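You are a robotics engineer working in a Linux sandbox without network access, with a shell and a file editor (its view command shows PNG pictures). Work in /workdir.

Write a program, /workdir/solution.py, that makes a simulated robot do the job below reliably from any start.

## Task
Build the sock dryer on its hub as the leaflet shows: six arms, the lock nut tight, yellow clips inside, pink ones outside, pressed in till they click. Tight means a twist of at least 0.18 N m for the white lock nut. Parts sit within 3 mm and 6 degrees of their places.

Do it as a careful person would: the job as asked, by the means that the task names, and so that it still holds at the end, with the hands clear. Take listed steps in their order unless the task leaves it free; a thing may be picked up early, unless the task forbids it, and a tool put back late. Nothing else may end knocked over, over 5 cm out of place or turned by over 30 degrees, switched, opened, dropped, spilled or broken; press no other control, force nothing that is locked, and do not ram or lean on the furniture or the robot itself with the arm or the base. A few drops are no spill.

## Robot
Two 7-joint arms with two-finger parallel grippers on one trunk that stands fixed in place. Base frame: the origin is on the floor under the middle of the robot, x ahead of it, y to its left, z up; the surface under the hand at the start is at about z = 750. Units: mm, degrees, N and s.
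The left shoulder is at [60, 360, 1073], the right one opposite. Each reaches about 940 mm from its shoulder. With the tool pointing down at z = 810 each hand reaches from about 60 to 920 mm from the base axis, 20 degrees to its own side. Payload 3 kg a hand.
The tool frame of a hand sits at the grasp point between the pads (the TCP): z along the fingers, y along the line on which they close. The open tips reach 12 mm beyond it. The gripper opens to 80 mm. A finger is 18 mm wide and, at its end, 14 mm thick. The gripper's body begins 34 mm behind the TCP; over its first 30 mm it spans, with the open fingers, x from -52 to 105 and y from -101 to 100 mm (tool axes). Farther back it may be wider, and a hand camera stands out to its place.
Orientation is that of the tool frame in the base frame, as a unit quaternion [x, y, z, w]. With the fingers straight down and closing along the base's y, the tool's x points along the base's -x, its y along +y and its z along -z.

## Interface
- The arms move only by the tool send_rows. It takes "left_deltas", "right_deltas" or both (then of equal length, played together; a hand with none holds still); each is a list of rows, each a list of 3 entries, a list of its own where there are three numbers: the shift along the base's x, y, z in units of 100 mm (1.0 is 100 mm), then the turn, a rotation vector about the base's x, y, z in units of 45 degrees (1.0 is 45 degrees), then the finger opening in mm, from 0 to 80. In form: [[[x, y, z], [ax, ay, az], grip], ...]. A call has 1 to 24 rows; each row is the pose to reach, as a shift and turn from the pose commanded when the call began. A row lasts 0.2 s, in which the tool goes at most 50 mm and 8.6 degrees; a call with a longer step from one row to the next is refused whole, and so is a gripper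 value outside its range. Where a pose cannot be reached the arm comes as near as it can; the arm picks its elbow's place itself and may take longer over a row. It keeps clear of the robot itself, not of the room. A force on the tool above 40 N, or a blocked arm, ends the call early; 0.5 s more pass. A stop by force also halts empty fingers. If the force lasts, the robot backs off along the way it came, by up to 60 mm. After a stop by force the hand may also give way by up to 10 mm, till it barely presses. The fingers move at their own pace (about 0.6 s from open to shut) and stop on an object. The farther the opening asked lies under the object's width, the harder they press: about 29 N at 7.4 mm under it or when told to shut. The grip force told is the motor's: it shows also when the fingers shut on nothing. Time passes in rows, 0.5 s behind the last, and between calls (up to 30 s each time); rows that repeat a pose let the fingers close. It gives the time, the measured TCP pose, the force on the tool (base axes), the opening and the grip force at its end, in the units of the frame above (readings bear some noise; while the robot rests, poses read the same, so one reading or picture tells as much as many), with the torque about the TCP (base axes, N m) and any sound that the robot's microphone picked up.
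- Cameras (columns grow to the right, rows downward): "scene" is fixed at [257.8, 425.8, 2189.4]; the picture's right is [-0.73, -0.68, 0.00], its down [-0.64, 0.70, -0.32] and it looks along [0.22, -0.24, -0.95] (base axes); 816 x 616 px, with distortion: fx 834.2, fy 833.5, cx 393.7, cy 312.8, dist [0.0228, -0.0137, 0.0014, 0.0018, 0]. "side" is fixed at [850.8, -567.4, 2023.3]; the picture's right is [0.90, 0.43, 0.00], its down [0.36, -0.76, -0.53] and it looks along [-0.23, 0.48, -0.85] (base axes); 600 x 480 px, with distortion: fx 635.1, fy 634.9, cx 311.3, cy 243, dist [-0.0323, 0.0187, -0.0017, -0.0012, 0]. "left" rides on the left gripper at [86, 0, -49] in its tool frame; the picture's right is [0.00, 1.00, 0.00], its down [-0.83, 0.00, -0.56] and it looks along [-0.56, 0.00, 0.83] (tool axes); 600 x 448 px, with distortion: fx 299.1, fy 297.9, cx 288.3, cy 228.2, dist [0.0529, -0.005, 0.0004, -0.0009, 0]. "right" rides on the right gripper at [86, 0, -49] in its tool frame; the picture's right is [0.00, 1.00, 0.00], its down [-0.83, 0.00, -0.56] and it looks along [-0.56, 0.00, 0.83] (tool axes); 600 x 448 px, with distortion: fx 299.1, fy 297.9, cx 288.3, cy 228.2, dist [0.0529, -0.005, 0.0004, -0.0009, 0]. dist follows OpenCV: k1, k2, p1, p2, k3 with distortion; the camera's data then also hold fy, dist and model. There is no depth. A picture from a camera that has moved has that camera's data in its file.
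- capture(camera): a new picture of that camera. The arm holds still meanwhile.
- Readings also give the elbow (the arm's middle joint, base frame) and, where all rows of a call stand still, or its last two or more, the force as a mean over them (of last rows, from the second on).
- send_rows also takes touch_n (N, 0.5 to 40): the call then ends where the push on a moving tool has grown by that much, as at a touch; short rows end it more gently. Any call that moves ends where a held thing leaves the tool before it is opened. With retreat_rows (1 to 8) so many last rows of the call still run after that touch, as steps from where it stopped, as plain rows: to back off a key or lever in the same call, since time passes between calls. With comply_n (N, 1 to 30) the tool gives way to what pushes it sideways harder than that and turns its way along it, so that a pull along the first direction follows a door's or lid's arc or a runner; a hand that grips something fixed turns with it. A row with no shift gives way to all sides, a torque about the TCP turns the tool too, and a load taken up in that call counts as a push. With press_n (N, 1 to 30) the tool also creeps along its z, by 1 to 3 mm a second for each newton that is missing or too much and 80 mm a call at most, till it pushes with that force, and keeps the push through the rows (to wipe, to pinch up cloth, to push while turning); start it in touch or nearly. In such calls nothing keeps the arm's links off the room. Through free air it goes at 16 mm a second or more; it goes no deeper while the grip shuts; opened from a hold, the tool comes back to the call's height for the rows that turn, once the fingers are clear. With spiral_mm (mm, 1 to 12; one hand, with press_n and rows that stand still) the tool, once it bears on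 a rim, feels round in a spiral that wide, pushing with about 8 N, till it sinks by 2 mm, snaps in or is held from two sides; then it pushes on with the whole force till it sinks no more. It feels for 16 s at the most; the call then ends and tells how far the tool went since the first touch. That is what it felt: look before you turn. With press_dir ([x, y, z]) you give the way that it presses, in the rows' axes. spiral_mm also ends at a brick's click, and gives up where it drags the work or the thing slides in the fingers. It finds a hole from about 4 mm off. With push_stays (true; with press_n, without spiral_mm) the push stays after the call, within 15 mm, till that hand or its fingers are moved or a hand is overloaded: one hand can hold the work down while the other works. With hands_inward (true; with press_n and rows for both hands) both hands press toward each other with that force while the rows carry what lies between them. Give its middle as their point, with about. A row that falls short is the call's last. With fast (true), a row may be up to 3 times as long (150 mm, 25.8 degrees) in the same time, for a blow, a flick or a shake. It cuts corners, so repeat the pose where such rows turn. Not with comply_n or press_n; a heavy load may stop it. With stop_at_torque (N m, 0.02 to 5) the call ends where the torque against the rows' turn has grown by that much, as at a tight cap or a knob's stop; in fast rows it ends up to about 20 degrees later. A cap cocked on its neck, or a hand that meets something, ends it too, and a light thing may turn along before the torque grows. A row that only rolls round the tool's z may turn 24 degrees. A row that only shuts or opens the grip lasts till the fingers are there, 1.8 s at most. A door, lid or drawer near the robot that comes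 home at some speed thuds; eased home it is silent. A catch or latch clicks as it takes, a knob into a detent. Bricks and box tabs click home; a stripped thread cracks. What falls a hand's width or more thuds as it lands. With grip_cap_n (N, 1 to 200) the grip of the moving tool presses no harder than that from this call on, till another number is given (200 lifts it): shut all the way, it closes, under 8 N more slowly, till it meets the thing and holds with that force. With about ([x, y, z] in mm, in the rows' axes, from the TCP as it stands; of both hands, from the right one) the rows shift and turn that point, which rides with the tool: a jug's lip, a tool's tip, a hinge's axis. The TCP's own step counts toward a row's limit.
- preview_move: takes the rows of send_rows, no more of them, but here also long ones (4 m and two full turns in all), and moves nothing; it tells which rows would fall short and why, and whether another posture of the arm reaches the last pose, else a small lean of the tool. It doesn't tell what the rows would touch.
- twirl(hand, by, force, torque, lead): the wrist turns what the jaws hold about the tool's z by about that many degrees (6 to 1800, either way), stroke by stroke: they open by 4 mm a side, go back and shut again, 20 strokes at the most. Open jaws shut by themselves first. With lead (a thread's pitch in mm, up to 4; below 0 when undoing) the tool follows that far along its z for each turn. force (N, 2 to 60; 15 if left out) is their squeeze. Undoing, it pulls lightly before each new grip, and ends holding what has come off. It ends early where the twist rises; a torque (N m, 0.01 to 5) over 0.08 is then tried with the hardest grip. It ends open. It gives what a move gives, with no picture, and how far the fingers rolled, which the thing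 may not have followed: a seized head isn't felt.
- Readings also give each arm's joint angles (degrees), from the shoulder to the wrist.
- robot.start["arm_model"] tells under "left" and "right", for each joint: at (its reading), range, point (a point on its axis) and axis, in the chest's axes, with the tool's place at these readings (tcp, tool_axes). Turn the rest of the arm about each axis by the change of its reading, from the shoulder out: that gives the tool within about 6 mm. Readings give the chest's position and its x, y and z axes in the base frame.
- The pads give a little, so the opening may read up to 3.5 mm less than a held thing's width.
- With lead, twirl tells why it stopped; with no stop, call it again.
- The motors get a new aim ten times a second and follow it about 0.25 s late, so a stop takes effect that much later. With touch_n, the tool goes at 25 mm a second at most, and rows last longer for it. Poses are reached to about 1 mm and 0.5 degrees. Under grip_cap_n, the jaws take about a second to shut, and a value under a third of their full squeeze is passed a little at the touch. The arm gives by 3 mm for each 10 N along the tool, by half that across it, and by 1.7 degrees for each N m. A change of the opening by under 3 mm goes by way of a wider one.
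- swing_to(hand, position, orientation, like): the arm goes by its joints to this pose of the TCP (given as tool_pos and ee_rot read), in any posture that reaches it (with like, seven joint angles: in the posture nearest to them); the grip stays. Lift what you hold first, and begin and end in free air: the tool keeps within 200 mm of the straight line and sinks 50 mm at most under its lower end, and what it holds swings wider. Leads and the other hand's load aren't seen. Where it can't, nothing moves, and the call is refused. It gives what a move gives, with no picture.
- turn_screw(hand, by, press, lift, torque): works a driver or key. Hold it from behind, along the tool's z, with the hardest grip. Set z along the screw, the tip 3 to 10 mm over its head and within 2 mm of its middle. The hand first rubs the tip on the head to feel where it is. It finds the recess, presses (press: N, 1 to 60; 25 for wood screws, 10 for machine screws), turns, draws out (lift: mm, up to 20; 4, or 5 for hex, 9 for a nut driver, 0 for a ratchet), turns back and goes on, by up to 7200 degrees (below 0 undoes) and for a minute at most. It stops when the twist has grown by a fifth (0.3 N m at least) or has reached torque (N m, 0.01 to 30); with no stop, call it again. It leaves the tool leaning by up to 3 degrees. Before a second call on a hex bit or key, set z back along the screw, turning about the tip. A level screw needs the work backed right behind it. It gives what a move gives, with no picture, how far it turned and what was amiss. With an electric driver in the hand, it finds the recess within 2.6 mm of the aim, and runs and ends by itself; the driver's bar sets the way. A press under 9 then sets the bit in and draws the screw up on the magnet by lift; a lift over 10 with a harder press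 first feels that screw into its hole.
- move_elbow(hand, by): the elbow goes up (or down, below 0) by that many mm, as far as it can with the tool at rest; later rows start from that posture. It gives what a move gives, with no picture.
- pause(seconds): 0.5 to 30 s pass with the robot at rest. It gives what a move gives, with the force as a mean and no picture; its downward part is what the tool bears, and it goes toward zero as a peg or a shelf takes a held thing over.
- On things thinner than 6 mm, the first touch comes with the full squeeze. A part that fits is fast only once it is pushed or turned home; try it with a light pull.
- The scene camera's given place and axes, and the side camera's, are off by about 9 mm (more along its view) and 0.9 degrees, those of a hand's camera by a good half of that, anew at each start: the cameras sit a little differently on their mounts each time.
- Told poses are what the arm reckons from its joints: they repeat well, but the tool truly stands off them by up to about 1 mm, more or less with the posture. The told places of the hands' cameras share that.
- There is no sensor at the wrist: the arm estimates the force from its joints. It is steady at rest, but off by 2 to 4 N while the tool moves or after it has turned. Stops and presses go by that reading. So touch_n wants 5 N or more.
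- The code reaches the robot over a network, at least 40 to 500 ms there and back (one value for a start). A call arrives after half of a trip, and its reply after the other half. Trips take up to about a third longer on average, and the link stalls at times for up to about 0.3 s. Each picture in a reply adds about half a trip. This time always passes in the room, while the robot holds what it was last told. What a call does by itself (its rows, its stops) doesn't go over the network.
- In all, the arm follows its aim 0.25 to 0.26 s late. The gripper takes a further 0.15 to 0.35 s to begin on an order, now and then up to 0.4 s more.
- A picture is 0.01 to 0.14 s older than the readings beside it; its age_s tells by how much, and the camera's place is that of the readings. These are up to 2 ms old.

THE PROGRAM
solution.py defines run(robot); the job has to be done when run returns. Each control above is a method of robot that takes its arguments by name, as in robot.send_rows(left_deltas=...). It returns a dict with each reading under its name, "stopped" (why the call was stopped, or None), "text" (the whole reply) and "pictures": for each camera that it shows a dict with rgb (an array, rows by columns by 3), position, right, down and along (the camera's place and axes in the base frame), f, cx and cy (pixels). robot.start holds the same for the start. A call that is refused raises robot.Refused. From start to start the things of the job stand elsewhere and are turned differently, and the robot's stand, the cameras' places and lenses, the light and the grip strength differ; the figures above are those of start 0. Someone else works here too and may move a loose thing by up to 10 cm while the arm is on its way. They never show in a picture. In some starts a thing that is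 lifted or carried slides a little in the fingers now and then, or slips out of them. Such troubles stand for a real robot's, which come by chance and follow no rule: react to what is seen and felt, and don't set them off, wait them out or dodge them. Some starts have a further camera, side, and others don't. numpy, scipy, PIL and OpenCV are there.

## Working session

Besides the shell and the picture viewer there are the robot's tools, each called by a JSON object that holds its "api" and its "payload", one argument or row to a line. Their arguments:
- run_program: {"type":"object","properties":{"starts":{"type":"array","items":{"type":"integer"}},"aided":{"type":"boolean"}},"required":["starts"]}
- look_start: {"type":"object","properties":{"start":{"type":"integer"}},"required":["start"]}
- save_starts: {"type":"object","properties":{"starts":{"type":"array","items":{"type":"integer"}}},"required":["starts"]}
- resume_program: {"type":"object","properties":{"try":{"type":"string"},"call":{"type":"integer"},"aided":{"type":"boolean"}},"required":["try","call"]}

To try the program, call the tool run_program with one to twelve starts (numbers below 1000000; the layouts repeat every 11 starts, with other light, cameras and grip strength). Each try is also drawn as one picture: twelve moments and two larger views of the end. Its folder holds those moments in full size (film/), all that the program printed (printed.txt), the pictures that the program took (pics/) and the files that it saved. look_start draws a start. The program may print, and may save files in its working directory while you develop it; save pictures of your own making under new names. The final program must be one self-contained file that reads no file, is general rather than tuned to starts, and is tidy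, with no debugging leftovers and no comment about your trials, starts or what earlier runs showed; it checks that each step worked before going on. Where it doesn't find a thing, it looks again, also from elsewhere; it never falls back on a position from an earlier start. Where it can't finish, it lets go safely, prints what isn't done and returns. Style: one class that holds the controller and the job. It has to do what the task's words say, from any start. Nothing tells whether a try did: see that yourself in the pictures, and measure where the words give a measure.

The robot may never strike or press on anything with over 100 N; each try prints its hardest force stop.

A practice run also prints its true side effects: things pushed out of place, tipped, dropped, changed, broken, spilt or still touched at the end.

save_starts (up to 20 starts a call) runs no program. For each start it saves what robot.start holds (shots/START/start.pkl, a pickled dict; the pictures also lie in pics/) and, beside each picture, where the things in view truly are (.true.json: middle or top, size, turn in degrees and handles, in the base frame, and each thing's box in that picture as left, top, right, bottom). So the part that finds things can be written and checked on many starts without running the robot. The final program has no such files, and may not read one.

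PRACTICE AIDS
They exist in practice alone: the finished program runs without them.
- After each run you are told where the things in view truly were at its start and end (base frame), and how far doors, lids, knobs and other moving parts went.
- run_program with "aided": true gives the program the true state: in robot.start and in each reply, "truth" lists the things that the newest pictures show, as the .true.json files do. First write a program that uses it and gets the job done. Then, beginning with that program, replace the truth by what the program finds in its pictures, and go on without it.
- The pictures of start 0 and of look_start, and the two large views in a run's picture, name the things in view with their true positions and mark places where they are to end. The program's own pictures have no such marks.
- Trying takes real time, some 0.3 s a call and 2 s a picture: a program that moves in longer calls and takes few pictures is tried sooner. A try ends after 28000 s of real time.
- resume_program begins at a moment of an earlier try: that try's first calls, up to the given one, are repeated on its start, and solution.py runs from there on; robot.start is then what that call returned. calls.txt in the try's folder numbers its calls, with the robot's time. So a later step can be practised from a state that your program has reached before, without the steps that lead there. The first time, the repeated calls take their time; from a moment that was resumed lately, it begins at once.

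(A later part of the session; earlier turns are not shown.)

{"api": "run_program", "payload": {
  "starts": [11,18,19,21,23,24,25,26,27,28,29,31]
}}

```text
start 11: the program ran to its end; ended at 852 s after 322 calls; force stops 0; side effects: none; picture: runs/013_start11/film.png
truly, at the start (base frame, mm): teal dryer arm middle [839.0, 180.0, 758.0], turned -88.0 degrees; teal dryer arm middle [680.0, 341.0, 758.0], turned -8.0 degrees; teal dryer arm middle [598.0, 502.0, 758.0], turned -49.0 degrees; teal dryer arm middle [816.0, 316.0, 758.0], turned -136.0 degrees; teal dryer arm middle [499.0, 416.0, 758.0], turned -69.0 degrees; teal dryer arm middle [829.0, 517.0, 758.0], turned 6.0 degrees; yellow swivel clip middle [546.0, -173.0, 788.0], turned -22.0 degrees; yellow swivel clip middle [540.0, -218.0, 788.0], turned -11.0 degrees; yellow swivel clip middle [535.0, -262.0, 788.0], turned 0.0 degrees; yellow swivel clip middle [591.0, -179.0, 788.0], turned -19.0 degrees; yellow swivel clip middle [586.0, -223.0, 788.0], turned -8.0 degrees; yellow swivel clip middle [580.0, -268.0, 788.0], turned 3.0 degrees; pink swivel clip middle [733.0, -62.0, 788.0], turned -21.0 degrees; pink swivel clip middle [729.0, -107.0, 788.0], turned -10.0 degrees; pink swivel clip middle [724.0, -151.0, 788.0], turned 1.0 degrees; pink swivel clip middle [779.0, -67.0, 788.0], turned -18.0 degrees
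truly, at the end (base frame, mm): teal dryer arm middle [671.0, 184.0, 836.0], turned 89.0 degrees; teal dryer arm middle [743.0, 57.0, 836.0], turned -31.0 degrees; teal dryer arm middle [670.0, 15.0, 836.0], turned -90.0 degrees; teal dryer arm middle [598.0, 142.0, 836.0], turned 150.0 degrees; teal dryer arm middle [597.0, 57.0, 836.0], turned -150.0 degrees; teal dryer arm middle [743.0, 141.0, 836.0], turned 30.0 degrees; yellow swivel clip middle [597.0, 143.0, 867.0], turned -31.0 degrees; yellow swivel clip middle [743.0, 141.0, 867.0], turned 30.0 degrees; yellow swivel clip middle [596.0, 57.0, 867.0], turned 30.0 degrees; yellow swivel clip middle [743.0, 56.0, 867.0], turned -31.0 degrees; yellow swivel clip middle [671.0, 184.0, 867.0], turned 89.0 degrees; yellow swivel clip middle [670.0, 14.0, 867.0], turned 90.0 degrees; pink swivel clip middle [552.0, 169.0, 867.0], turned -31.0 degrees; pink swivel clip middle [672.0, 236.0, 867.0], turned -91.0 degrees; pink swivel clip middle [789.0, 167.0, 867.0], turned 30.0 degrees; pink swivel clip middle [788.0, 30.0, 867.0], turned -30.0 degrees
The sock dryer is built.
wall 1114 cpu 82

start 18: the program ran to its end; ended at 846 s after 315 calls; force stops 0; side effects: none; picture: runs/013_start18/film.png
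truly, at the start (base frame, mm): teal dryer arm middle [226.0, 202.0, 758.0], turned 129.0 degrees; teal dryer arm middle [371.0, 269.0, 758.0], turned -73.0 degrees; teal dryer arm middle [326.0, 410.0, 758.0], turned 45.0 degrees; teal dryer arm middle [576.0, 295.0, 758.0], turned 9.0 degrees; teal dryer arm middle [580.0, 147.0, 758.0], turned -85.0 degrees; teal dryer arm middle [569.0, 375.0, 758.0], turned 7.0 degrees; yellow swivel clip middle [291.0, -218.0, 788.0], turned -5.0 degrees; yellow swivel clip middle [299.0, -262.0, 788.0], turned 6.0 degrees; yellow swivel clip middle [306.0, -306.0, 788.0], turned 17.0 degrees; yellow swivel clip middle [337.0, -210.0, 788.0], turned -2.0 degrees; yellow swivel clip middle [344.0, -254.0, 788.0], turned 9.0 degrees; yellow swivel clip middle [352.0, -299.0, 788.0], turned 20.0 degrees; pink swivel clip middle [461.0, -166.0, 788.0], turned -22.0 degrees; pink swivel clip middle [456.0, -211.0, 788.0], turned -11.0 degrees; pink swivel clip middle [450.0, -255.0, 788.0], turned 0.0 degrees; pink swivel clip middle [507.0, -171.0, 788.0], turned -19.0 degrees
truly, at the end (base frame, mm): teal dryer arm middle [346.0, 90.0, 836.0], turned 151.0 degrees; teal dryer arm middle [348.0, 6.0, 836.0], turned -149.0 degrees; teal dryer arm middle [493.0, 9.0, 836.0], turned -29.0 degrees; teal dryer arm middle [492.0, 93.0, 836.0], turned 31.0 degrees; teal dryer arm middle [418.0, 134.0, 836.0], turned 92.0 degrees; teal dryer arm middle [422.0, -35.0, 836.0], turned -88.0 degrees; yellow swivel clip middle [494.0, 8.0, 867.0], turned -28.0 degrees; yellow swivel clip middle [346.0, 90.0, 867.0], turned -29.0 degrees; yellow swivel clip middle [422.0, -36.0, 867.0], turned 92.0 degrees; yellow swivel clip middle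 [347.0, 6.0, 867.0], turned 31.0 degrees; yellow swivel clip middle [493.0, 94.0, 867.0], turned 31.0 degrees; yellow swivel clip middle [418.0, 135.0, 867.0], turned 92.0 degrees; pink swivel clip middle [539.0, -17.0, 867.0], turned -28.0 degrees; pink swivel clip middle [538.0, 120.0, 867.0], turned 31.0 degrees; pink swivel clip middle [300.0, 115.0, 867.0], turned 151.0 degrees; pink swivel clip middle [423.0, -88.0, 867.0], turned 92.0 degrees
The sock dryer is built.
wall 1216 cpu 86

start 19: the program ran to its end; ended at 942 s after 307 calls; force stops 0; side effects: none; picture: runs/013_start19/film.png
truly, at the start (base frame, mm): teal dryer arm middle [517.0, 188.0, 758.0], turned -95.0 degrees; teal dryer arm middle [594.0, 60.0, 758.0], turned -99.0 degrees; teal dryer arm middle [537.0, -84.0, 758.0], turned -99.0 degrees; teal dryer arm middle [697.0, 117.0, 758.0], turned -52.0 degrees; teal dryer arm middle [688.0, 286.0, 758.0], turned 22.0 degrees; teal dryer arm middle [812.0, 208.0, 758.0], turned 96.0 degrees; yellow swivel clip middle [557.0, -357.0, 788.0], turned 20.0 degrees; yellow swivel clip middle [582.0, -394.0, 788.0], turned 31.0 degrees; yellow swivel clip middle [608.0, -431.0, 788.0], turned 42.0 degrees; yellow swivel clip middle [595.0, -331.0, 788.0], turned 23.0 degrees; yellow swivel clip middle [620.0, -368.0, 788.0], turned 34.0 degrees; yellow swivel clip middle [646.0, -405.0, 788.0], turned 45.0 degrees; pink swivel clip middle [762.0, -308.0, 788.0], turned 0.0 degrees; pink swivel clip middle [774.0, -352.0, 788.0], turned 11.0 degrees; pink swivel clip middle [785.0, -395.0, 788.0], turned 22.0 degrees; pink swivel clip middle [807.0, -297.0, 788.0], turned 3.0 degrees
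truly, at the end (base frame, mm): teal dryer arm middle [722.0, -184.0, 836.0], turned -89.0 degrees; teal dryer arm middle [794.0, -141.0, 836.0], turned -29.0 degrees; teal dryer arm middle [793.0, -57.0, 836.0], turned 30.0 degrees; teal dryer arm middle [648.0, -143.0, 836.0], turned -149.0 degrees; teal dryer arm middle [647.0, -58.0, 836.0], turned 150.0 degrees; teal dryer arm middle [720.0, -15.0, 836.0], turned 90.0 degrees; yellow swivel clip middle [794.0, -141.0, 867.0], turned -29.0 degrees; yellow swivel clip middle [646.0, -58.0, 867.0], turned -30.0 degrees; yellow swivel clip middle [794.0, -57.0, 867.0], turned 30.0 degrees; yellow swivel clip middle [648.0, -143.0, 867.0], turned 31.0 degrees; yellow swivel clip middle [722.0, -184.0, 867.0], turned 91.0 degrees; yellow swivel clip middle [720.0, -14.0, 867.0], turned 91.0 degrees; pink swivel clip middle [601.0, -32.0, 867.0], turned -29.0 degrees; pink swivel clip middle [840.0, -166.0, 867.0], turned 151.0 degrees; pink swivel clip middle [719.0, 38.0, 867.0], turned 90.0 degrees; pink swivel clip middle [603.0, -170.0, 867.0], turned 31.0 degrees
The sock dryer is built.
wall 1282 cpu 83

start 21: the program ran to its end; ended at 1041 s after 335 calls; force stops 0; side effects: none; picture: runs/013_start21/film.png
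truly, at the start (base frame, mm): teal dryer arm middle [618.0, 187.0, 758.0], turned -177.0 degrees; teal dryer arm middle [907.0, 218.0, 758.0], turned 12.0 degrees; teal dryer arm middle [558.0, 292.0, 758.0], turned -54.0 degrees; teal dryer arm middle [776.0, 160.0, 758.0], turned -176.0 degrees; teal dryer arm middle [703.0, 245.0, 758.0], turned -3.0 degrees; teal dryer arm middle [774.0, 337.0, 758.0], turned 60.0 degrees; yellow swivel clip middle [536.0, -197.0, 788.0], turned -20.0 degrees; yellow swivel clip middle [532.0, -242.0, 788.0], turned -9.0 degrees; yellow swivel clip middle [528.0, -287.0, 788.0], turned 2.0 degrees; yellow swivel clip middle [582.0, -201.0, 788.0], turned -17.0 degrees; yellow swivel clip middle [578.0, -246.0, 788.0], turned -6.0 degrees; yellow swivel clip middle [574.0, -291.0, 788.0], turned 5.0 degrees; pink swivel clip middle [793.0, -293.0, 788.0], turned -28.0 degrees; pink swivel clip middle [782.0, -336.0, 788.0], turned -17.0 degrees; pink swivel clip middle [772.0, -380.0, 788.0], turned -6.0 degrees; pink swivel clip middle [838.0, -303.0, 788.0], turned -25.0 degrees
truly, at the end (base frame, mm): teal dryer arm middle [670.0, 35.0, 836.0], turned 91.0 degrees; teal dryer arm middle [743.0, -91.0, 836.0], turned -29.0 degrees; teal dryer arm middle [670.0, -134.0, 836.0], turned -89.0 degrees; teal dryer arm middle [597.0, -7.0, 836.0], turned 149.0 degrees; teal dryer arm middle [597.0, -92.0, 836.0], turned -150.0 degrees; teal dryer arm middle [743.0, -8.0, 836.0], turned 30.0 degrees; yellow swivel clip middle [743.0, -92.0, 867.0], turned -30.0 degrees; yellow swivel clip middle [597.0, -6.0, 867.0], turned -31.0 degrees; yellow swivel clip middle [670.0, 35.0, 867.0], turned 91.0 degrees; yellow swivel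 clip middle [596.0, -92.0, 867.0], turned 30.0 degrees; yellow swivel clip middle [744.0, -8.0, 867.0], turned 30.0 degrees; yellow swivel clip middle [670.0, -134.0, 867.0], turned 91.0 degrees; pink swivel clip middle [789.0, -117.0, 867.0], turned -29.0 degrees; pink swivel clip middle [552.0, 20.0, 867.0], turned -30.0 degrees; pink swivel clip middle [669.0, 87.0, 867.0], turned 90.0 degrees; pink swivel clip middle [789.0, 18.0, 867.0], turned 30.0 degrees
The sock dryer is built.
wall 1277 cpu 92

start 23: the program ran to its end; ended at 730 s after 271 calls; force stops 0; side effects: none; picture: runs/013_start23/film.png
truly, at the start (base frame, mm): teal dryer arm middle [369.0, 258.0, 758.0], turned -160.0 degrees; teal dryer arm middle [422.0, 348.0, 758.0], turned 20.0 degrees; teal dryer arm middle [411.0, 448.0, 758.0], turned 150.0 degrees; teal dryer arm middle [515.0, 320.0, 758.0], turned 92.0 degrees; teal dryer arm middle [655.0, 272.0, 758.0], turned 9.0 degrees; teal dryer arm middle [643.0, 393.0, 758.0], turned 43.0 degrees; yellow swivel clip middle [373.0, -143.0, 788.0], turned 2.0 degrees; yellow swivel clip middle [387.0, -186.0, 788.0], turned 13.0 degrees; yellow swivel clip middle [400.0, -229.0, 788.0], turned 24.0 degrees; yellow swivel clip middle [417.0, -129.0, 788.0], turned 5.0 degrees; yellow swivel clip middle [431.0, -172.0, 788.0], turned 16.0 degrees; yellow swivel clip middle [444.0, -215.0, 788.0], turned 27.0 degrees; pink swivel clip middle [549.0, -216.0, 788.0], turned -3.0 degrees; pink swivel clip middle [558.0, -260.0, 788.0], turned 8.0 degrees; pink swivel clip middle [567.0, -304.0, 788.0], turned 19.0 degrees; pink swivel clip middle [594.0, -207.0, 788.0], turned 0.0 degrees
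truly, at the end (base frame, mm): teal dryer arm middle [446.0, 10.0, 836.0], turned -151.0 degrees; teal dryer arm middle [593.0, 7.0, 836.0], turned -31.0 degrees; teal dryer arm middle [447.0, 93.0, 836.0], turned 149.0 degrees; teal dryer arm middle [521.0, 134.0, 836.0], turned 89.0 degrees; teal dryer arm middle [519.0, -34.0, 836.0], turned -90.0 degrees; teal dryer arm middle [594.0, 91.0, 836.0], turned 29.0 degrees; yellow swivel clip middle [593.0, 7.0, 867.0], turned -30.0 degrees; yellow swivel clip middle [594.0, 91.0, 867.0], turned 29.0 degrees; yellow swivel clip middle [521.0, 135.0, 867.0], turned 90.0 degrees; yellow swivel clip middle [447.0, 94.0, 867.0], turned -30.0 degrees; yellow swivel clip middle [446.0, 9.0, 867.0], turned 30.0 degrees; yellow swivel clip middle [519.0, -35.0, 867.0], turned 90.0 degrees; pink swivel clip middle [400.0, -16.0, 867.0], turned 29.0 degrees; pink swivel clip middle [402.0, 120.0, 867.0], turned 149.0 degrees; pink swivel clip middle [519.0, -87.0, 867.0], turned 90.0 degrees; pink swivel clip middle [640.0, 117.0, 867.0], turned 29.0 degrees
The sock dryer is built.
wall 1002 cpu 65

start 24: the program ran to its end; ended at 833 s after 265 calls; force stops 0; side effects: none; picture: runs/013_start24/film.png
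truly, at the start (base frame, mm): teal dryer arm middle [553.0, 189.0, 758.0], turned 20.0 degrees; teal dryer arm middle [709.0, 163.0, 758.0], turned -169.0 degrees; teal dryer arm middle [607.0, 328.0, 758.0], turned 25.0 degrees; teal dryer arm middle [838.0, 85.0, 758.0], turned -25.0 degrees; teal dryer arm middle [870.0, 232.0, 758.0], turned -56.0 degrees; teal dryer arm middle [778.0, 358.0, 758.0], turned 88.0 degrees; yellow swivel clip middle [523.0, -291.0, 788.0], turned -1.0 degrees; yellow swivel clip middle [533.0, -334.0, 788.0], turned 10.0 degrees; yellow swivel clip middle [544.0, -378.0, 788.0], turned 21.0 degrees; yellow swivel clip middle [567.0, -280.0, 788.0], turned 2.0 degrees; yellow swivel clip middle [578.0, -323.0, 788.0], turned 13.0 degrees; yellow swivel clip middle [589.0, -367.0, 788.0], turned 24.0 degrees; pink swivel clip middle [678.0, -270.0, 788.0], turned -24.0 degrees; pink swivel clip middle [672.0, -314.0, 788.0], turned -13.0 degrees; pink swivel clip middle [665.0, -359.0, 788.0], turned -2.0 degrees; pink swivel clip middle [724.0, -277.0, 788.0], turned -21.0 degrees
truly, at the end (base frame, mm): teal dryer arm middle [743.0, -7.0, 836.0], turned 31.0 degrees; teal dryer arm middle [598.0, -92.0, 836.0], turned -149.0 degrees; teal dryer arm middle [671.0, -134.0, 836.0], turned -89.0 degrees; teal dryer arm middle [597.0, -8.0, 836.0], turned 151.0 degrees; teal dryer arm middle [743.0, -91.0, 836.0], turned -29.0 degrees; teal dryer arm middle [669.0, 35.0, 836.0], turned 91.0 degrees; yellow swivel clip middle [596.0, -8.0, 867.0], turned -30.0 degrees; yellow swivel clip middle [743.0, -6.0, 867.0], turned 30.0 degrees; yellow swivel clip middle [671.0, -134.0, 867.0], turned 91.0 degrees; yellow swivel clip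 middle [744.0, -91.0, 867.0], turned -29.0 degrees; yellow swivel clip middle [597.0, -93.0, 867.0], turned 30.0 degrees; yellow swivel clip middle [669.0, 35.0, 867.0], turned 91.0 degrees; pink swivel clip middle [551.0, 18.0, 867.0], turned -30.0 degrees; pink swivel clip middle [668.0, 87.0, 867.0], turned 91.0 degrees; pink swivel clip middle [672.0, -186.0, 867.0], turned 91.0 degrees; pink swivel clip middle [788.0, 20.0, 867.0], turned 31.0 degrees
The sock dryer is built.
wall 1119 cpu 82

start 25: the program ran to its end; ended at 751 s after 262 calls; force stops 0; side effects: none; picture: runs/013_start25/film.png
truly, at the start (base frame, mm): teal dryer arm middle [706.0, 92.0, 758.0], turned -147.0 degrees; teal dryer arm middle [556.0, 161.0, 758.0], turned -176.0 degrees; teal dryer arm middle [552.0, 248.0, 758.0], turned -167.0 degrees; teal dryer arm middle [767.0, 188.0, 758.0], turned -168.0 degrees; teal dryer arm middle [601.0, 328.0, 758.0], turned -175.0 degrees; teal dryer arm middle [785.0, 308.0, 758.0], turned -34.0 degrees; yellow swivel clip middle [508.0, -249.0, 788.0], turned -14.0 degrees; yellow swivel clip middle [508.0, -294.0, 788.0], turned -3.0 degrees; yellow swivel clip middle [509.0, -339.0, 788.0], turned 8.0 degrees; yellow swivel clip middle [554.0, -248.0, 788.0], turned -11.0 degrees; yellow swivel clip middle [554.0, -293.0, 788.0], turned 0.0 degrees; yellow swivel clip middle [555.0, -338.0, 788.0], turned 11.0 degrees; pink swivel clip middle [654.0, -381.0, 788.0], turned -2.0 degrees; pink swivel clip middle [664.0, -425.0, 788.0], turned 9.0 degrees; pink swivel clip middle [674.0, -469.0, 788.0], turned 20.0 degrees; pink swivel clip middle [699.0, -371.0, 788.0], turned 1.0 degrees
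truly, at the end (base frame, mm): teal dryer arm middle [670.0, -184.0, 836.0], turned -90.0 degrees; teal dryer arm middle [743.0, -143.0, 836.0], turned -30.0 degrees; teal dryer arm middle [671.0, -16.0, 836.0], turned 90.0 degrees; teal dryer arm middle [597.0, -141.0, 836.0], turned -150.0 degrees; teal dryer arm middle [597.0, -57.0, 836.0], turned 150.0 degrees; teal dryer arm middle [743.0, -59.0, 836.0], turned 30.0 degrees; yellow swivel clip middle [743.0, -143.0, 867.0], turned -30.0 degrees; yellow swivel clip middle [596.0, -142.0, 867.0], turned 29.0 degrees; yellow swivel clip middle [744.0, -59.0, 867.0], turned 29.0 degrees; yellow swivel clip middle [597.0, -57.0, 867.0], turned -31.0 degrees; yellow swivel clip middle [670.0, -185.0, 867.0], turned 90.0 degrees; yellow swivel clip middle [671.0, -15.0, 867.0], turned 90.0 degrees; pink swivel clip middle [552.0, -30.0, 867.0], turned -31.0 degrees; pink swivel clip middle [671.0, 37.0, 867.0], turned 90.0 degrees; pink swivel clip middle [789.0, -169.0, 867.0], turned 150.0 degrees; pink swivel clip middle [789.0, -33.0, 867.0], turned 30.0 degrees
The sock dryer is built.
wall 1041 cpu 58

start 26: the program ran to its end; ended at 991 s after 296 calls; force stops 0; side effects: none; picture: runs/013_start26/film.png
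truly, at the start (base frame, mm): teal dryer arm middle [521.0, 190.0, 758.0], turned 88.0 degrees; teal dryer arm middle [698.0, 386.0, 758.0], turned -163.0 degrees; teal dryer arm middle [540.0, 327.0, 758.0], turned -43.0 degrees; teal dryer arm middle [717.0, 236.0, 758.0], turned 37.0 degrees; teal dryer arm middle [540.0, 437.0, 758.0], turned 13.0 degrees; teal dryer arm middle [833.0, 381.0, 758.0], turned 106.0 degrees; yellow swivel clip middle [542.0, -185.0, 788.0], turned 0.0 degrees; yellow swivel clip middle [554.0, -228.0, 788.0], turned 11.0 degrees; yellow swivel clip middle [565.0, -272.0, 788.0], turned 22.0 degrees; yellow swivel clip middle [587.0, -173.0, 788.0], turned 3.0 degrees; yellow swivel clip middle [598.0, -216.0, 788.0], turned 14.0 degrees; yellow swivel clip middle [610.0, -260.0, 788.0], turned 25.0 degrees; pink swivel clip middle [670.0, -155.0, 788.0], turned -11.0 degrees; pink swivel clip middle [673.0, -200.0, 788.0], turned 0.0 degrees; pink swivel clip middle [676.0, -244.0, 788.0], turned 11.0 degrees; pink swivel clip middle [716.0, -151.0, 788.0], turned -8.0 degrees
truly, at the end (base frame, mm): teal dryer arm middle [597.0, 92.0, 836.0], turned 151.0 degrees; teal dryer arm middle [597.0, 7.0, 836.0], turned -149.0 degrees; teal dryer arm middle [672.0, -34.0, 836.0], turned -88.0 degrees; teal dryer arm middle [669.0, 134.0, 836.0], turned 91.0 degrees; teal dryer arm middle [744.0, 10.0, 836.0], turned -29.0 degrees; teal dryer arm middle [743.0, 93.0, 836.0], turned 30.0 degrees; yellow swivel clip middle [744.0, 9.0, 867.0], turned -29.0 degrees; yellow swivel clip middle [597.0, 7.0, 867.0], turned 31.0 degrees; yellow swivel clip middle [669.0, 135.0, 867.0], turned 91.0 degrees; yellow swivel clip middle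 [743.0, 93.0, 867.0], turned 30.0 degrees; yellow swivel clip middle [596.0, 92.0, 867.0], turned -29.0 degrees; yellow swivel clip middle [672.0, -35.0, 867.0], turned 92.0 degrees; pink swivel clip middle [668.0, 187.0, 867.0], turned -90.0 degrees; pink swivel clip middle [788.0, 119.0, 867.0], turned 30.0 degrees; pink swivel clip middle [552.0, -20.0, 867.0], turned 31.0 degrees; pink swivel clip middle [790.0, -16.0, 867.0], turned -28.0 degrees
The sock dryer is built.
wall 1258 cpu 86

start 27: the program ran to its end; ended at 835 s after 311 calls; force stops 0; side effects: none; picture: runs/013_start27/film.png
truly, at the start (base frame, mm): teal dryer arm middle [552.0, 142.0, 758.0], turned -78.0 degrees; teal dryer arm middle [586.0, 303.0, 758.0], turned -8.0 degrees; teal dryer arm middle [547.0, 252.0, 758.0], turned 5.0 degrees; teal dryer arm middle [472.0, 150.0, 758.0], turned -107.0 degrees; teal dryer arm middle [747.0, 119.0, 758.0], turned 150.0 degrees; teal dryer arm middle [779.0, 239.0, 758.0], turned 94.0 degrees; yellow swivel clip middle [469.0, -286.0, 788.0], turned -5.0 degrees; yellow swivel clip middle [477.0, -331.0, 788.0], turned 6.0 degrees; yellow swivel clip middle [485.0, -375.0, 788.0], turned 17.0 degrees; yellow swivel clip middle [515.0, -278.0, 788.0], turned -2.0 degrees; yellow swivel clip middle [522.0, -323.0, 788.0], turned 9.0 degrees; yellow swivel clip middle [530.0, -367.0, 788.0], turned 20.0 degrees; pink swivel clip middle [608.0, -315.0, 788.0], turned 7.0 degrees; pink swivel clip middle [625.0, -356.0, 788.0], turned 18.0 degrees; pink swivel clip middle [642.0, -398.0, 788.0], turned 29.0 degrees; pink swivel clip middle [650.0, -297.0, 788.0], turned 10.0 degrees
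truly, at the end (base frame, mm): teal dryer arm middle [619.0, -185.0, 836.0], turned -91.0 degrees; teal dryer arm middle [693.0, -143.0, 836.0], turned -30.0 degrees; teal dryer arm middle [693.0, -59.0, 836.0], turned 30.0 degrees; teal dryer arm middle [547.0, -142.0, 836.0], turned -150.0 degrees; teal dryer arm middle [548.0, -58.0, 836.0], turned 149.0 degrees; teal dryer arm middle [621.0, -17.0, 836.0], turned 90.0 degrees; yellow swivel clip middle [694.0, -143.0, 867.0], turned -30.0 degrees; yellow swivel clip middle [694.0, -58.0, 867.0], turned 29.0 degrees; yellow swivel clip middle [619.0, -186.0, 867.0], turned 90.0 degrees; yellow swivel clip middle [547.0, -57.0, 867.0], turned -30.0 degrees; yellow swivel clip middle [546.0, -142.0, 867.0], turned 31.0 degrees; yellow swivel clip middle [621.0, -16.0, 867.0], turned 90.0 degrees; pink swivel clip middle [503.0, -31.0, 867.0], turned -31.0 degrees; pink swivel clip middle [501.0, -168.0, 867.0], turned 30.0 degrees; pink swivel clip middle [739.0, -169.0, 867.0], turned 150.0 degrees; pink swivel clip middle [739.0, -32.0, 867.0], turned 30.0 degrees
The sock dryer is built.
wall 1142 cpu 80

start 28: the program ran to its end; ended at 805 s after 257 calls; force stops 0; side effects: none; picture: runs/013_start28/film.png
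truly, at the start (base frame, mm): teal dryer arm middle [583.0, 310.0, 758.0], turned -20.0 degrees; teal dryer arm middle [425.0, 388.0, 758.0], turned 175.0 degrees; teal dryer arm middle [722.0, 124.0, 758.0], turned 36.0 degrees; teal dryer arm middle [483.0, 153.0, 758.0], turned -67.0 degrees; teal dryer arm middle [728.0, 239.0, 758.0], turned 25.0 degrees; teal dryer arm middle [392.0, 152.0, 758.0], turned 111.0 degrees; yellow swivel clip middle [416.0, -311.0, 788.0], turned -26.0 degrees; yellow swivel clip middle [408.0, -355.0, 788.0], turned -15.0 degrees; yellow swivel clip middle [399.0, -399.0, 788.0], turned -4.0 degrees; yellow swivel clip middle [461.0, -320.0, 788.0], turned -23.0 degrees; yellow swivel clip middle [453.0, -364.0, 788.0], turned -12.0 degrees; yellow swivel clip middle [444.0, -408.0, 788.0], turned -1.0 degrees; pink swivel clip middle [638.0, -314.0, 788.0], turned 0.0 degrees; pink swivel clip middle [650.0, -357.0, 788.0], turned 11.0 degrees; pink swivel clip middle [662.0, -401.0, 788.0], turned 22.0 degrees; pink swivel clip middle [683.0, -302.0, 788.0], turned 3.0 degrees
truly, at the end (base frame, mm): teal dryer arm middle [571.0, -134.0, 836.0], turned -89.0 degrees; teal dryer arm middle [497.0, -8.0, 836.0], turned 151.0 degrees; teal dryer arm middle [643.0, -7.0, 836.0], turned 31.0 degrees; teal dryer arm middle [498.0, -93.0, 836.0], turned -149.0 degrees; teal dryer arm middle [643.0, -91.0, 836.0], turned -29.0 degrees; teal dryer arm middle [570.0, 34.0, 836.0], turned 91.0 degrees; yellow swivel clip middle [644.0, -92.0, 867.0], turned -30.0 degrees; yellow swivel clip middle [497.0, -93.0, 867.0], turned 31.0 degrees; yellow swivel clip middle [571.0, -135.0, 867.0], turned 91.0 degrees; yellow swivel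 clip middle [497.0, -8.0, 867.0], turned -29.0 degrees; yellow swivel clip middle [643.0, -7.0, 867.0], turned 30.0 degrees; yellow swivel clip middle [570.0, 35.0, 867.0], turned 91.0 degrees; pink swivel clip middle [451.0, 17.0, 867.0], turned -30.0 degrees; pink swivel clip middle [688.0, 19.0, 867.0], turned 31.0 degrees; pink swivel clip middle [689.0, -117.0, 867.0], turned 152.0 degrees; pink swivel clip middle [452.0, -120.0, 867.0], turned 30.0 degrees
The sock dryer is built.
wall 1118 cpu 65

start 29: the program ran to its end; ended at 813 s after 271 calls; force stops 0; side effects: none; picture: runs/013_start29/film.png
truly, at the start (base frame, mm): teal dryer arm middle [226.0, 202.0, 758.0], turned 129.0 degrees; teal dryer arm middle [371.0, 269.0, 758.0], turned -73.0 degrees; teal dryer arm middle [326.0, 410.0, 758.0], turned 45.0 degrees; teal dryer arm middle [576.0, 295.0, 758.0], turned 9.0 degrees; teal dryer arm middle [580.0, 147.0, 758.0], turned -85.0 degrees; teal dryer arm middle [569.0, 375.0, 758.0], turned 7.0 degrees; yellow swivel clip middle [291.0, -218.0, 788.0], turned -5.0 degrees; yellow swivel clip middle [299.0, -262.0, 788.0], turned 6.0 degrees; yellow swivel clip middle [306.0, -306.0, 788.0], turned 17.0 degrees; yellow swivel clip middle [337.0, -210.0, 788.0], turned -2.0 degrees; yellow swivel clip middle [344.0, -254.0, 788.0], turned 9.0 degrees; yellow swivel clip middle [352.0, -299.0, 788.0], turned 20.0 degrees; pink swivel clip middle [461.0, -166.0, 788.0], turned -22.0 degrees; pink swivel clip middle [456.0, -211.0, 788.0], turned -11.0 degrees; pink swivel clip middle [450.0, -255.0, 788.0], turned 0.0 degrees; pink swivel clip middle [507.0, -171.0, 788.0], turned -19.0 degrees
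truly, at the end (base frame, mm): teal dryer arm middle [346.0, 91.0, 836.0], turned 151.0 degrees; teal dryer arm middle [422.0, -34.0, 836.0], turned -89.0 degrees; teal dryer arm middle [347.0, 7.0, 836.0], turned -150.0 degrees; teal dryer arm middle [492.0, 94.0, 836.0], turned 31.0 degrees; teal dryer arm middle [418.0, 134.0, 836.0], turned 91.0 degrees; teal dryer arm middle [494.0, 9.0, 836.0], turned -29.0 degrees; yellow swivel clip middle [494.0, 9.0, 867.0], turned -29.0 degrees; yellow swivel clip middle [345.0, 92.0, 867.0], turned -29.0 degrees; yellow swivel clip middle [422.0, -35.0, 867.0], turned 91.0 degrees; yellow swivel clip middle [346.0, 7.0, 867.0], turned 30.0 degrees; yellow swivel clip middle [492.0, 94.0, 867.0], turned 31.0 degrees; yellow swivel clip middle [418.0, 135.0, 867.0], turned 91.0 degrees; pink swivel clip middle [540.0, -17.0, 867.0], turned -30.0 degrees; pink swivel clip middle [537.0, 121.0, 867.0], turned 31.0 degrees; pink swivel clip middle [300.0, 117.0, 867.0], turned 151.0 degrees; pink swivel clip middle [418.0, 187.0, 867.0], turned -89.0 degrees
The sock dryer is built.
wall 1165 cpu 65

start 31: the program ran to its end; ended at 853 s after 281 calls; force stops 0; side effects: none; picture: runs/013_start31/film.png
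truly, at the start (base frame, mm): teal dryer arm middle [588.0, 174.0, 758.0], turned -105.0 degrees; teal dryer arm middle [439.0, -106.0, 758.0], turned -106.0 degrees; teal dryer arm middle [478.0, 201.0, 758.0], turned -126.0 degrees; teal dryer arm middle [819.0, 361.0, 758.0], turned -121.0 degrees; teal dryer arm middle [764.0, 155.0, 758.0], turned -86.0 degrees; teal dryer arm middle [567.0, 345.0, 758.0], turned 158.0 degrees; yellow swivel clip middle [474.0, -228.0, 788.0], turned -10.0 degrees; yellow swivel clip middle [478.0, -273.0, 788.0], turned 1.0 degrees; yellow swivel clip middle [482.0, -318.0, 788.0], turned 12.0 degrees; yellow swivel clip middle [520.0, -224.0, 788.0], turned -7.0 degrees; yellow swivel clip middle [524.0, -269.0, 788.0], turned 4.0 degrees; yellow swivel clip middle [528.0, -313.0, 788.0], turned 15.0 degrees; pink swivel clip middle [674.0, -300.0, 788.0], turned 5.0 degrees; pink swivel clip middle [689.0, -343.0, 788.0], turned 16.0 degrees; pink swivel clip middle [704.0, -385.0, 788.0], turned 27.0 degrees; pink swivel clip middle [717.0, -285.0, 788.0], turned 8.0 degrees
truly, at the end (base frame, mm): teal dryer arm middle [548.0, -92.0, 836.0], turned -150.0 degrees; teal dryer arm middle [693.0, -7.0, 836.0], turned 31.0 degrees; teal dryer arm middle [547.0, -8.0, 836.0], turned 151.0 degrees; teal dryer arm middle [693.0, -92.0, 836.0], turned -30.0 degrees; teal dryer arm middle [621.0, -134.0, 836.0], turned -89.0 degrees; teal dryer arm middle [620.0, 35.0, 836.0], turned 91.0 degrees; yellow swivel clip middle [694.0, -92.0, 867.0], turned -30.0 degrees; yellow swivel clip middle [694.0, -7.0, 867.0], turned 31.0 degrees; yellow swivel clip middle [620.0, 35.0, 867.0], turned 91.0 degrees; yellow swivel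 clip middle [547.0, -8.0, 867.0], turned -29.0 degrees; yellow swivel clip middle [547.0, -92.0, 867.0], turned 30.0 degrees; yellow swivel clip middle [621.0, -134.0, 867.0], turned 91.0 degrees; pink swivel clip middle [502.0, -118.0, 867.0], turned 31.0 degrees; pink swivel clip middle [738.0, 20.0, 867.0], turned -148.0 degrees; pink swivel clip middle [622.0, -186.0, 867.0], turned 91.0 degrees; pink swivel clip middle [501.0, 18.0, 867.0], turned -30.0 degrees
The sock dryer is built.
wall 1190 cpu 81
```

```bash
cd /workdir && ls && ls dev runs | head -100 && wc -l src/*.py solution.py
```

```text
dev
pics
runs
shots
solution.py
src
start0
v
dev:
ba0.py
base.py
brief.sh
build.py
calls.py
cam.py
col.py
col2.py
ed.py
ex1.py
fake.py
geo1.py
geo1_cam.pk
geo1_tool.pk
geo2.py
insp.py
lay.py
layouts0.pk
lib.py
m1.py
m2.py
mc.py
mc2.py
mont.py
old
pics.py
simplan.py
state.py
t1.py
t10.py
t11.py
t13.py
t14.py
t15.py
t16.py
t17.py
t18.py
t19.py
t2.py
t20.py
t3.py
t4.py
t5.py
t6.py
t7.py
t8.py
t9.py
trk.py
wrap.py
x_drop.py
x_nut.py
x_state.py
x_survey.py

runs:
002_start1
003_start0
004_start3
005_start3
007_start0
007_start7
007_start8
008_start1
008_start6
009_start1
010_start2
010_start4
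010_start5
010_start7
011_start11
011_start12
011_start13
011_start14
011_start15
011_start16
011_start17
011_start18
011_start19
011_start20
011_start21
011_start3
012_start1
012_start4
012_start6
012_start9
013_start11
013_start18
013_start19
013_start21
013_start23
013_start24
013_start25
013_start26
013_start27
013_start28
013_start29
013_start31
   141 src/a_geom.py
   138 src/b_models.py
   367 src/c_vision.py
   194 src/d_kin.py
  1106 src/e_job.py
  2011 solution.py
  3957 total
```

```bash
cd /workdir && cat dev/brief.sh && dev/brief.sh runs/013_* 2>&1 | cut -c1-220 | head -150
```

```text
#!/bin/bash
# brief.sh RUN : the notable lines of a run
for d in "$@"; do echo "== $d"; grep -E "Planning anew|While clear|STAGED|EXAMINED|HAND OVER|LAY DOWN|untangle|SHOVE|STRAIGHTEN|swing|Not done|is built|abort|Traceback|Error|REST|since the first|40 N|crack|elbow|wall|blocked|left the" $d/log.txt | cut -c1-${W:-150} | uniq; done
== runs/013_start11
    [78] send_rows: stopped in row 11 (left hand): the held thing left the tool | heard: thud
Planning anew: the arm slipped out of the left hand.
[86 185s] EXAMINED arm [809. 445. 758.] [811.06 445.96 749.86  -0.28  -0.02  12.88] score 0.91
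[111 246s]   to REST [729. 204.] cost 179
[135 303s]   to REST [549. 100.] cost 130
[162 512s] STRAIGHTEN [594. 140.]
[168 525s] STRAIGHTEN [595. 141.]
[174 537s] STRAIGHTEN [596. 143.]
[180 549s] STRAIGHTEN [669. 185.]
[284 771s] elbow right [[-25.0, -59.0, 0.0, 142.0, -0.0, 97.0, -25.0], [28.0, -69.0, -24.0, 140.0, -23.0, 106.0, 11.0]] [ 18.51 251.41  53.23]
The sock dryer is built.
wall 1114 cpu 82
== runs/013_start18
[17 39s] elbow right [[-25.0, -59.0, 0.0, 142.0, -0.0, 97.0, -25.0], [19.0, -66.0, -21.0, 140.0, -20.0, 104.0, 5.0]] [ 30.65 207.76  37.39]
[29 71s] elbow left [[-2.0, -27.0, -0.0, 161.0, 0.0, 47.0, -152.0], [44.0, -39.0, -49.0, 159.0, -35.0, 55.0, -126.0]] [  -1.42 -156.63   39.04]
Planning anew: the arm sits in the fingers otherwise than planned.
    [52] send_rows: stopped in row 12 (left hand): the held thing left the tool | heard: thud
Planning anew: the arm slipped out of the left hand.
[60 131s] EXAMINED arm [383. 396. 758.] [384.25 395.9  749.98  -0.11  -0.19  28.15] score 0.83
[117 260s] elbow left [[-25.0, -59.0, -0.0, 142.0, 0.0, 97.0, -25.0], [17.0, -66.0, -21.0, 140.0, -19.0, 103.0, 4.0]] [  31.21 -201.2    34.34]
[139 462s] STRAIGHTEN [348.   4.]
[145 476s] STRAIGHTEN [495.  10.]
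[151 489s] STRAIGHTEN [492.  95.]
    [251] send_rows: stopped in row 3 (right hand): it sank and bears again, or is held from two sides | the right tool went since the first touch: [-
    [270] send_rows: stopped in row 12 (right hand): the held thing left the tool | heard: thud
Planning anew: the pink clip slipped out of the right hand.
[279 754s] EXAMINED pink clip [ 467. -182.  762.] [ 474.3  -209.44  772.4    32.78 -108.94 -106.84] score 0.64
[284 774s] HAND OVER pink clip to left site (0, 0, 38) [0. 1. 0.] lean 12 cost 23 197 [-0.15  0.92 -0.36] [-0.15 -0.92 -0.36]
Planning anew: the pink clip sits in the fingers otherwise than planned.
The sock dryer is built.
wall 1216 cpu 86
== runs/013_start19
[24 65s] elbow right [[16.0, 25.0, 0.0, 106.0, 37.0, 40.0, 53.0], [62.0, 39.0, -55.0, 104.0, 69.0, 59.0, 38.0]] [  29.67 -115.84   34.27]
[64 170s] elbow left [[-25.0, -59.0, 0.0, 142.0, -0.0, 97.0, -25.0], [21.0, -67.0, -22.0, 140.0, -21.0, 104.0, 6.0]] [  28.2  -217.65   40.39]
[92 252s]   to REST [660.   3.] cost 269
[118 324s]   to REST [ 600. -101.] cost 147
[144 568s] STRAIGHTEN [716. -16.]
[150 584s] STRAIGHTEN [645. -62.]
[156 598s] STRAIGHTEN [ 648. -146.]
[162 615s] STRAIGHTEN [ 723. -186.]
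[168 628s] STRAIGHTEN [ 795. -141.]
[174 645s] STRAIGHTEN [792. -56.]
The sock dryer is built.
wall 1282 cpu 83
== runs/013_start21
[22 61s] elbow right [[27.0, 27.0, 0.0, 100.0, -0.0, 54.0, -3.0], [74.0, 43.0, -58.0, 97.0, 40.0, 63.0, -26.0]] [  56.9  -121.14   43.92]
    [39] send_rows: stopped in row 24 (right hand): the held thing left the tool | 
Planning anew: the arm slipped out of the right hand.
[49 137s] EXAMINED arm [684. -18. 840.] [678.46  -4.68 841.95 -21.11   4.74  39.48] score 0.88
Planning anew: the arm sits in the fingers otherwise than planned.
    [112] send_rows: stopped in row 11 (left hand): the held thing left the tool | heard: thud
Planning anew: the arm slipped out of the left hand.
[121 317s] EXAMINED arm [694. 216. 758.] [695.29 215.94 750.28  -0.49  -0.01 -17.04] score 0.82
[141 380s]   to REST [610.  54.] cost 176
    [176] send_rows: stopped in row 3 (right hand): it sank and bears again, or is held from two sides | the right tool went since the first touch: [-
[191 684s] elbow right [[12.0, 19.0, -0.0, 131.0, -0.0, 30.0, 19.0], [74.0, 39.0, -61.0, 128.0, 52.0, 45.0, -16.0]] [  44.54 -163.62   52.21]
[233 774s] STRAIGHTEN [745. -89.]
    [277] send_rows: stopped in row 16 (right hand): the held thing left the tool | 
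Planning anew: the pink clip slipped out of the right hand.
[286 908s] EXAMINED pink clip [ 733. -159.  840.] [ 740.58 -180.53  834.57   12.61 -122.45 -121.21] score 0.74
[290 926s] HAND OVER pink clip to left site (0, 0, 38) [1. 0. 0.] lean 0 cost 43 171 [-0.26  0.63 -0.73] [-0.26 -0.63 -0.73]
[328 1020s] STRAIGHTEN [744. -90.]
The sock dryer is built.
wall 1277 cpu 92
== runs/013_start23
[94 199s] elbow left [[-25.0, -59.0, -0.0, 142.0, -0.0, 97.0, -25.0], [19.0, -66.0, -22.0, 140.0, -20.0, 104.0, 6.0]] [  29.05 -211.88   37.81]
[116 413s] STRAIGHTEN [592.  95.]
[122 427s] STRAIGHTEN [593.  94.]
[128 439s] STRAIGHTEN [594.  92.]
[134 452s] STRAIGHTEN [520. 134.]
The sock dryer is built.
wall 1002 cpu 65
== runs/013_start24
[22 59s] elbow right [[27.0, 27.0, -0.0, 100.0, 0.0, 54.0, -3.0], [73.0, 41.0, -56.0, 98.0, 38.0, 62.0, -26.0]] [  54.65 -114.36   37.91]
[81 196s] SHOVE arm left [838.  84. 750.  -0.  -0. -25.] -> [843. 111. 750.  -0.  -0. -64.] [784.  85. 771. -25.  14.  62.] 66 16
[95 252s] EXAMINED arm [845.  98. 758.] [846.04  96.92 749.76   0.41  -0.44 -75.83] score 0.9
[258 812s] STRAIGHTEN [597. -93.]
The sock dryer is built.
wall 1119 cpu 82
== runs/013_start25
[118 444s] STRAIGHTEN [742. -55.]
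[124 457s] STRAIGHTEN [743. -57.]
[130 469s] STRAIGHTEN [744. -58.]
The sock dryer is built.
wall 1041 cpu 58
== runs/013_start26
[22 68s] elbow left [[27.0, 26.0, 0.0, 100.0, -0.0, 54.0, -3.0], [76.0, 46.0, -62.0, 97.0, 44.0, 65.0, -28.0]] [ 61.39 131.67  52.36]
Planning anew: the arm is not where it was seen.
[39 118s] EXAMINED arm [462. 126. 758.] [462.6  127.3  749.99  -0.09  -0.35  80.9 ] score 0.79
Planning anew: the arm slipped out of the left hand.
[73 212s] EXAMINED arm [540. 327. 758.] [540.73 326.98 750.07   0.32  -0.24 -42.21] score 0.79
[98 285s] elbow left [[7.0, 50.0, 0.0, 81.0, 10.0, 58.0, -142.0], [-31.0, 67.0, 54.0, 79.0, -44.0, 67.0, -116.0]] [  -7.25 -135.09   60.62]
[125 358s]   to REST [610. 154.] cost 129
Planning anew: the yellow clip is not where it was seen.
[276 939s]   to REST [ 586. -173.] cost 108
The sock dryer is built.
wall 1258 cpu 86
== runs/013_start27
[97 212s]   to REST [ 500. -101.] cost 169
[98 215s] elbow left [[41.0, 32.0, 0.0, 105.0, 32.0, 50.0, -117.0], [0.0, 43.0, 46.0, 106.0, -8.0, 45.0, -92.0]] [-80.   -97.31  33.17]
[127 457s] STRAIGHTEN [692. -57.]
[133 470s] STRAIGHTEN [692. -58.]
[139 481s] STRAIGHTEN [693. -60.]
[145 494s] STRAIGHTEN [ 619. -187.]
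[151 505s] STRAIGHTEN [620. -17.]
[157 517s] STRAIGHTEN [547. -59.]
[163 530s] STRAIGHTEN [ 546. -143.]
[234 670s] elbow right [[1.0, 14.0, 0.0, 128.0, 0.0, 38.0, 31.0], [67.0, 34.0, -67.0, 126.0, 43.0, 48.0, 3.0]] [   6.59 -152.64   42.18]
[239 680s] EXAMINED pink clip [ 624. -358.  793.] [ 624.8  -357.33  765.37    0.1    -0.52 -161.24] score 0.73
[245 696s] EXAMINED pink clip [ 657. -297.  793.] [ 650.3  -298.36  765.58   -0.22   -0.31    9.7 ] score 0.73
The sock dryer is built.
wall 1142 cpu 80
== runs/013_start28
[62 147s] elbow left [[11.0, 40.0, -0.0, 101.0, -0.0, 39.0, 36.0], [49.0, 52.0, -43.0, 98.0, 45.0, 49.0, 10.0]] [ 32.66 126.74  40.32]
[100 232s]   to REST [ 629. -154.] cost 115
[107 246s] elbow right [[20.0, 24.0, -0.0, 115.0, -0.0, 41.0, 50.0], [68.0, 36.0, -51.0, 113.0, 38.0, 49.0, 25.0]] [  45.07 -118.47   31.72]
The sock dryer is built.
wall 1118 cpu 65
== runs/013_start29
[17 45s] elbow right [[-25.0, -59.0, 0.0, 142.0, 0.0, 97.0, -25.0], [16.0, -66.0, -20.0, 140.0, -19.0, 103.0, 4.0]] [ 32.4  197.36  33.9 ]
[29 79s] elbow left [[-10.0, -35.0, 0.0, 166.0, -0.0, 49.0, -130.0], [29.0, -45.0, -43.0, 164.0, -35.0, 57.0, -103.0]] [  17.53 -156.09   39.53]
Planning anew: the arm is not where it was seen.
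[42 109s] EXAMINED arm [280. 269. 758.] [284.21 280.15 749.95   0.33   0.92 174.84] score 0.8
[249 758s] untangle right [ 106.9   66.9 -157.6  139.9   21.1  104.8  -58.4]
[263 791s] STRAIGHTEN [348.   6.]
The sock dryer is built.
wall 1165 cpu 65
== runs/013_start31
Planning anew: the arm is not where it was seen.
[68 150s] elbow left [[-25.0, -59.0, -0.0, 142.0, -0.0, 97.0, -25.0], [16.0, -65.0, -20.0, 140.0, -18.0, 102.0, 3.0]] [  32.63 -192.19   31.91]
[71 157s] EXAMINED arm [558. 137. 758.] [ 551.18  127.7   750.22    0.65   -0.64 -106.29] score 0.86
[87 199s] elbow left [[-25.0, -59.0, -0.0, 142.0, -0.0, 97.0, -25.0], [22.0, -67.0, -22.0, 140.0, -21.0, 104.0, 7.0]] [  27.63 -223.38   43.42]
[92 210s] EXAMINED arm [ 440. -105.  758.] [ 440.02 -106.17  750.39    0.61   -0.77 -106.34] score 0.78
[123 300s]   to REST [ 561. -153.] cost 113
[280 851s] elbow right [[-25.0, -58.0, 0.0, 142.0, 0.0, 97.0, -25.0], [32.0, -71.0, -25.0, 139.0, -25.0, 108.0, 15.0]] [ 10.58 273.27  63.63]
The sock dryer is built.
wall 1190 cpu 81
```

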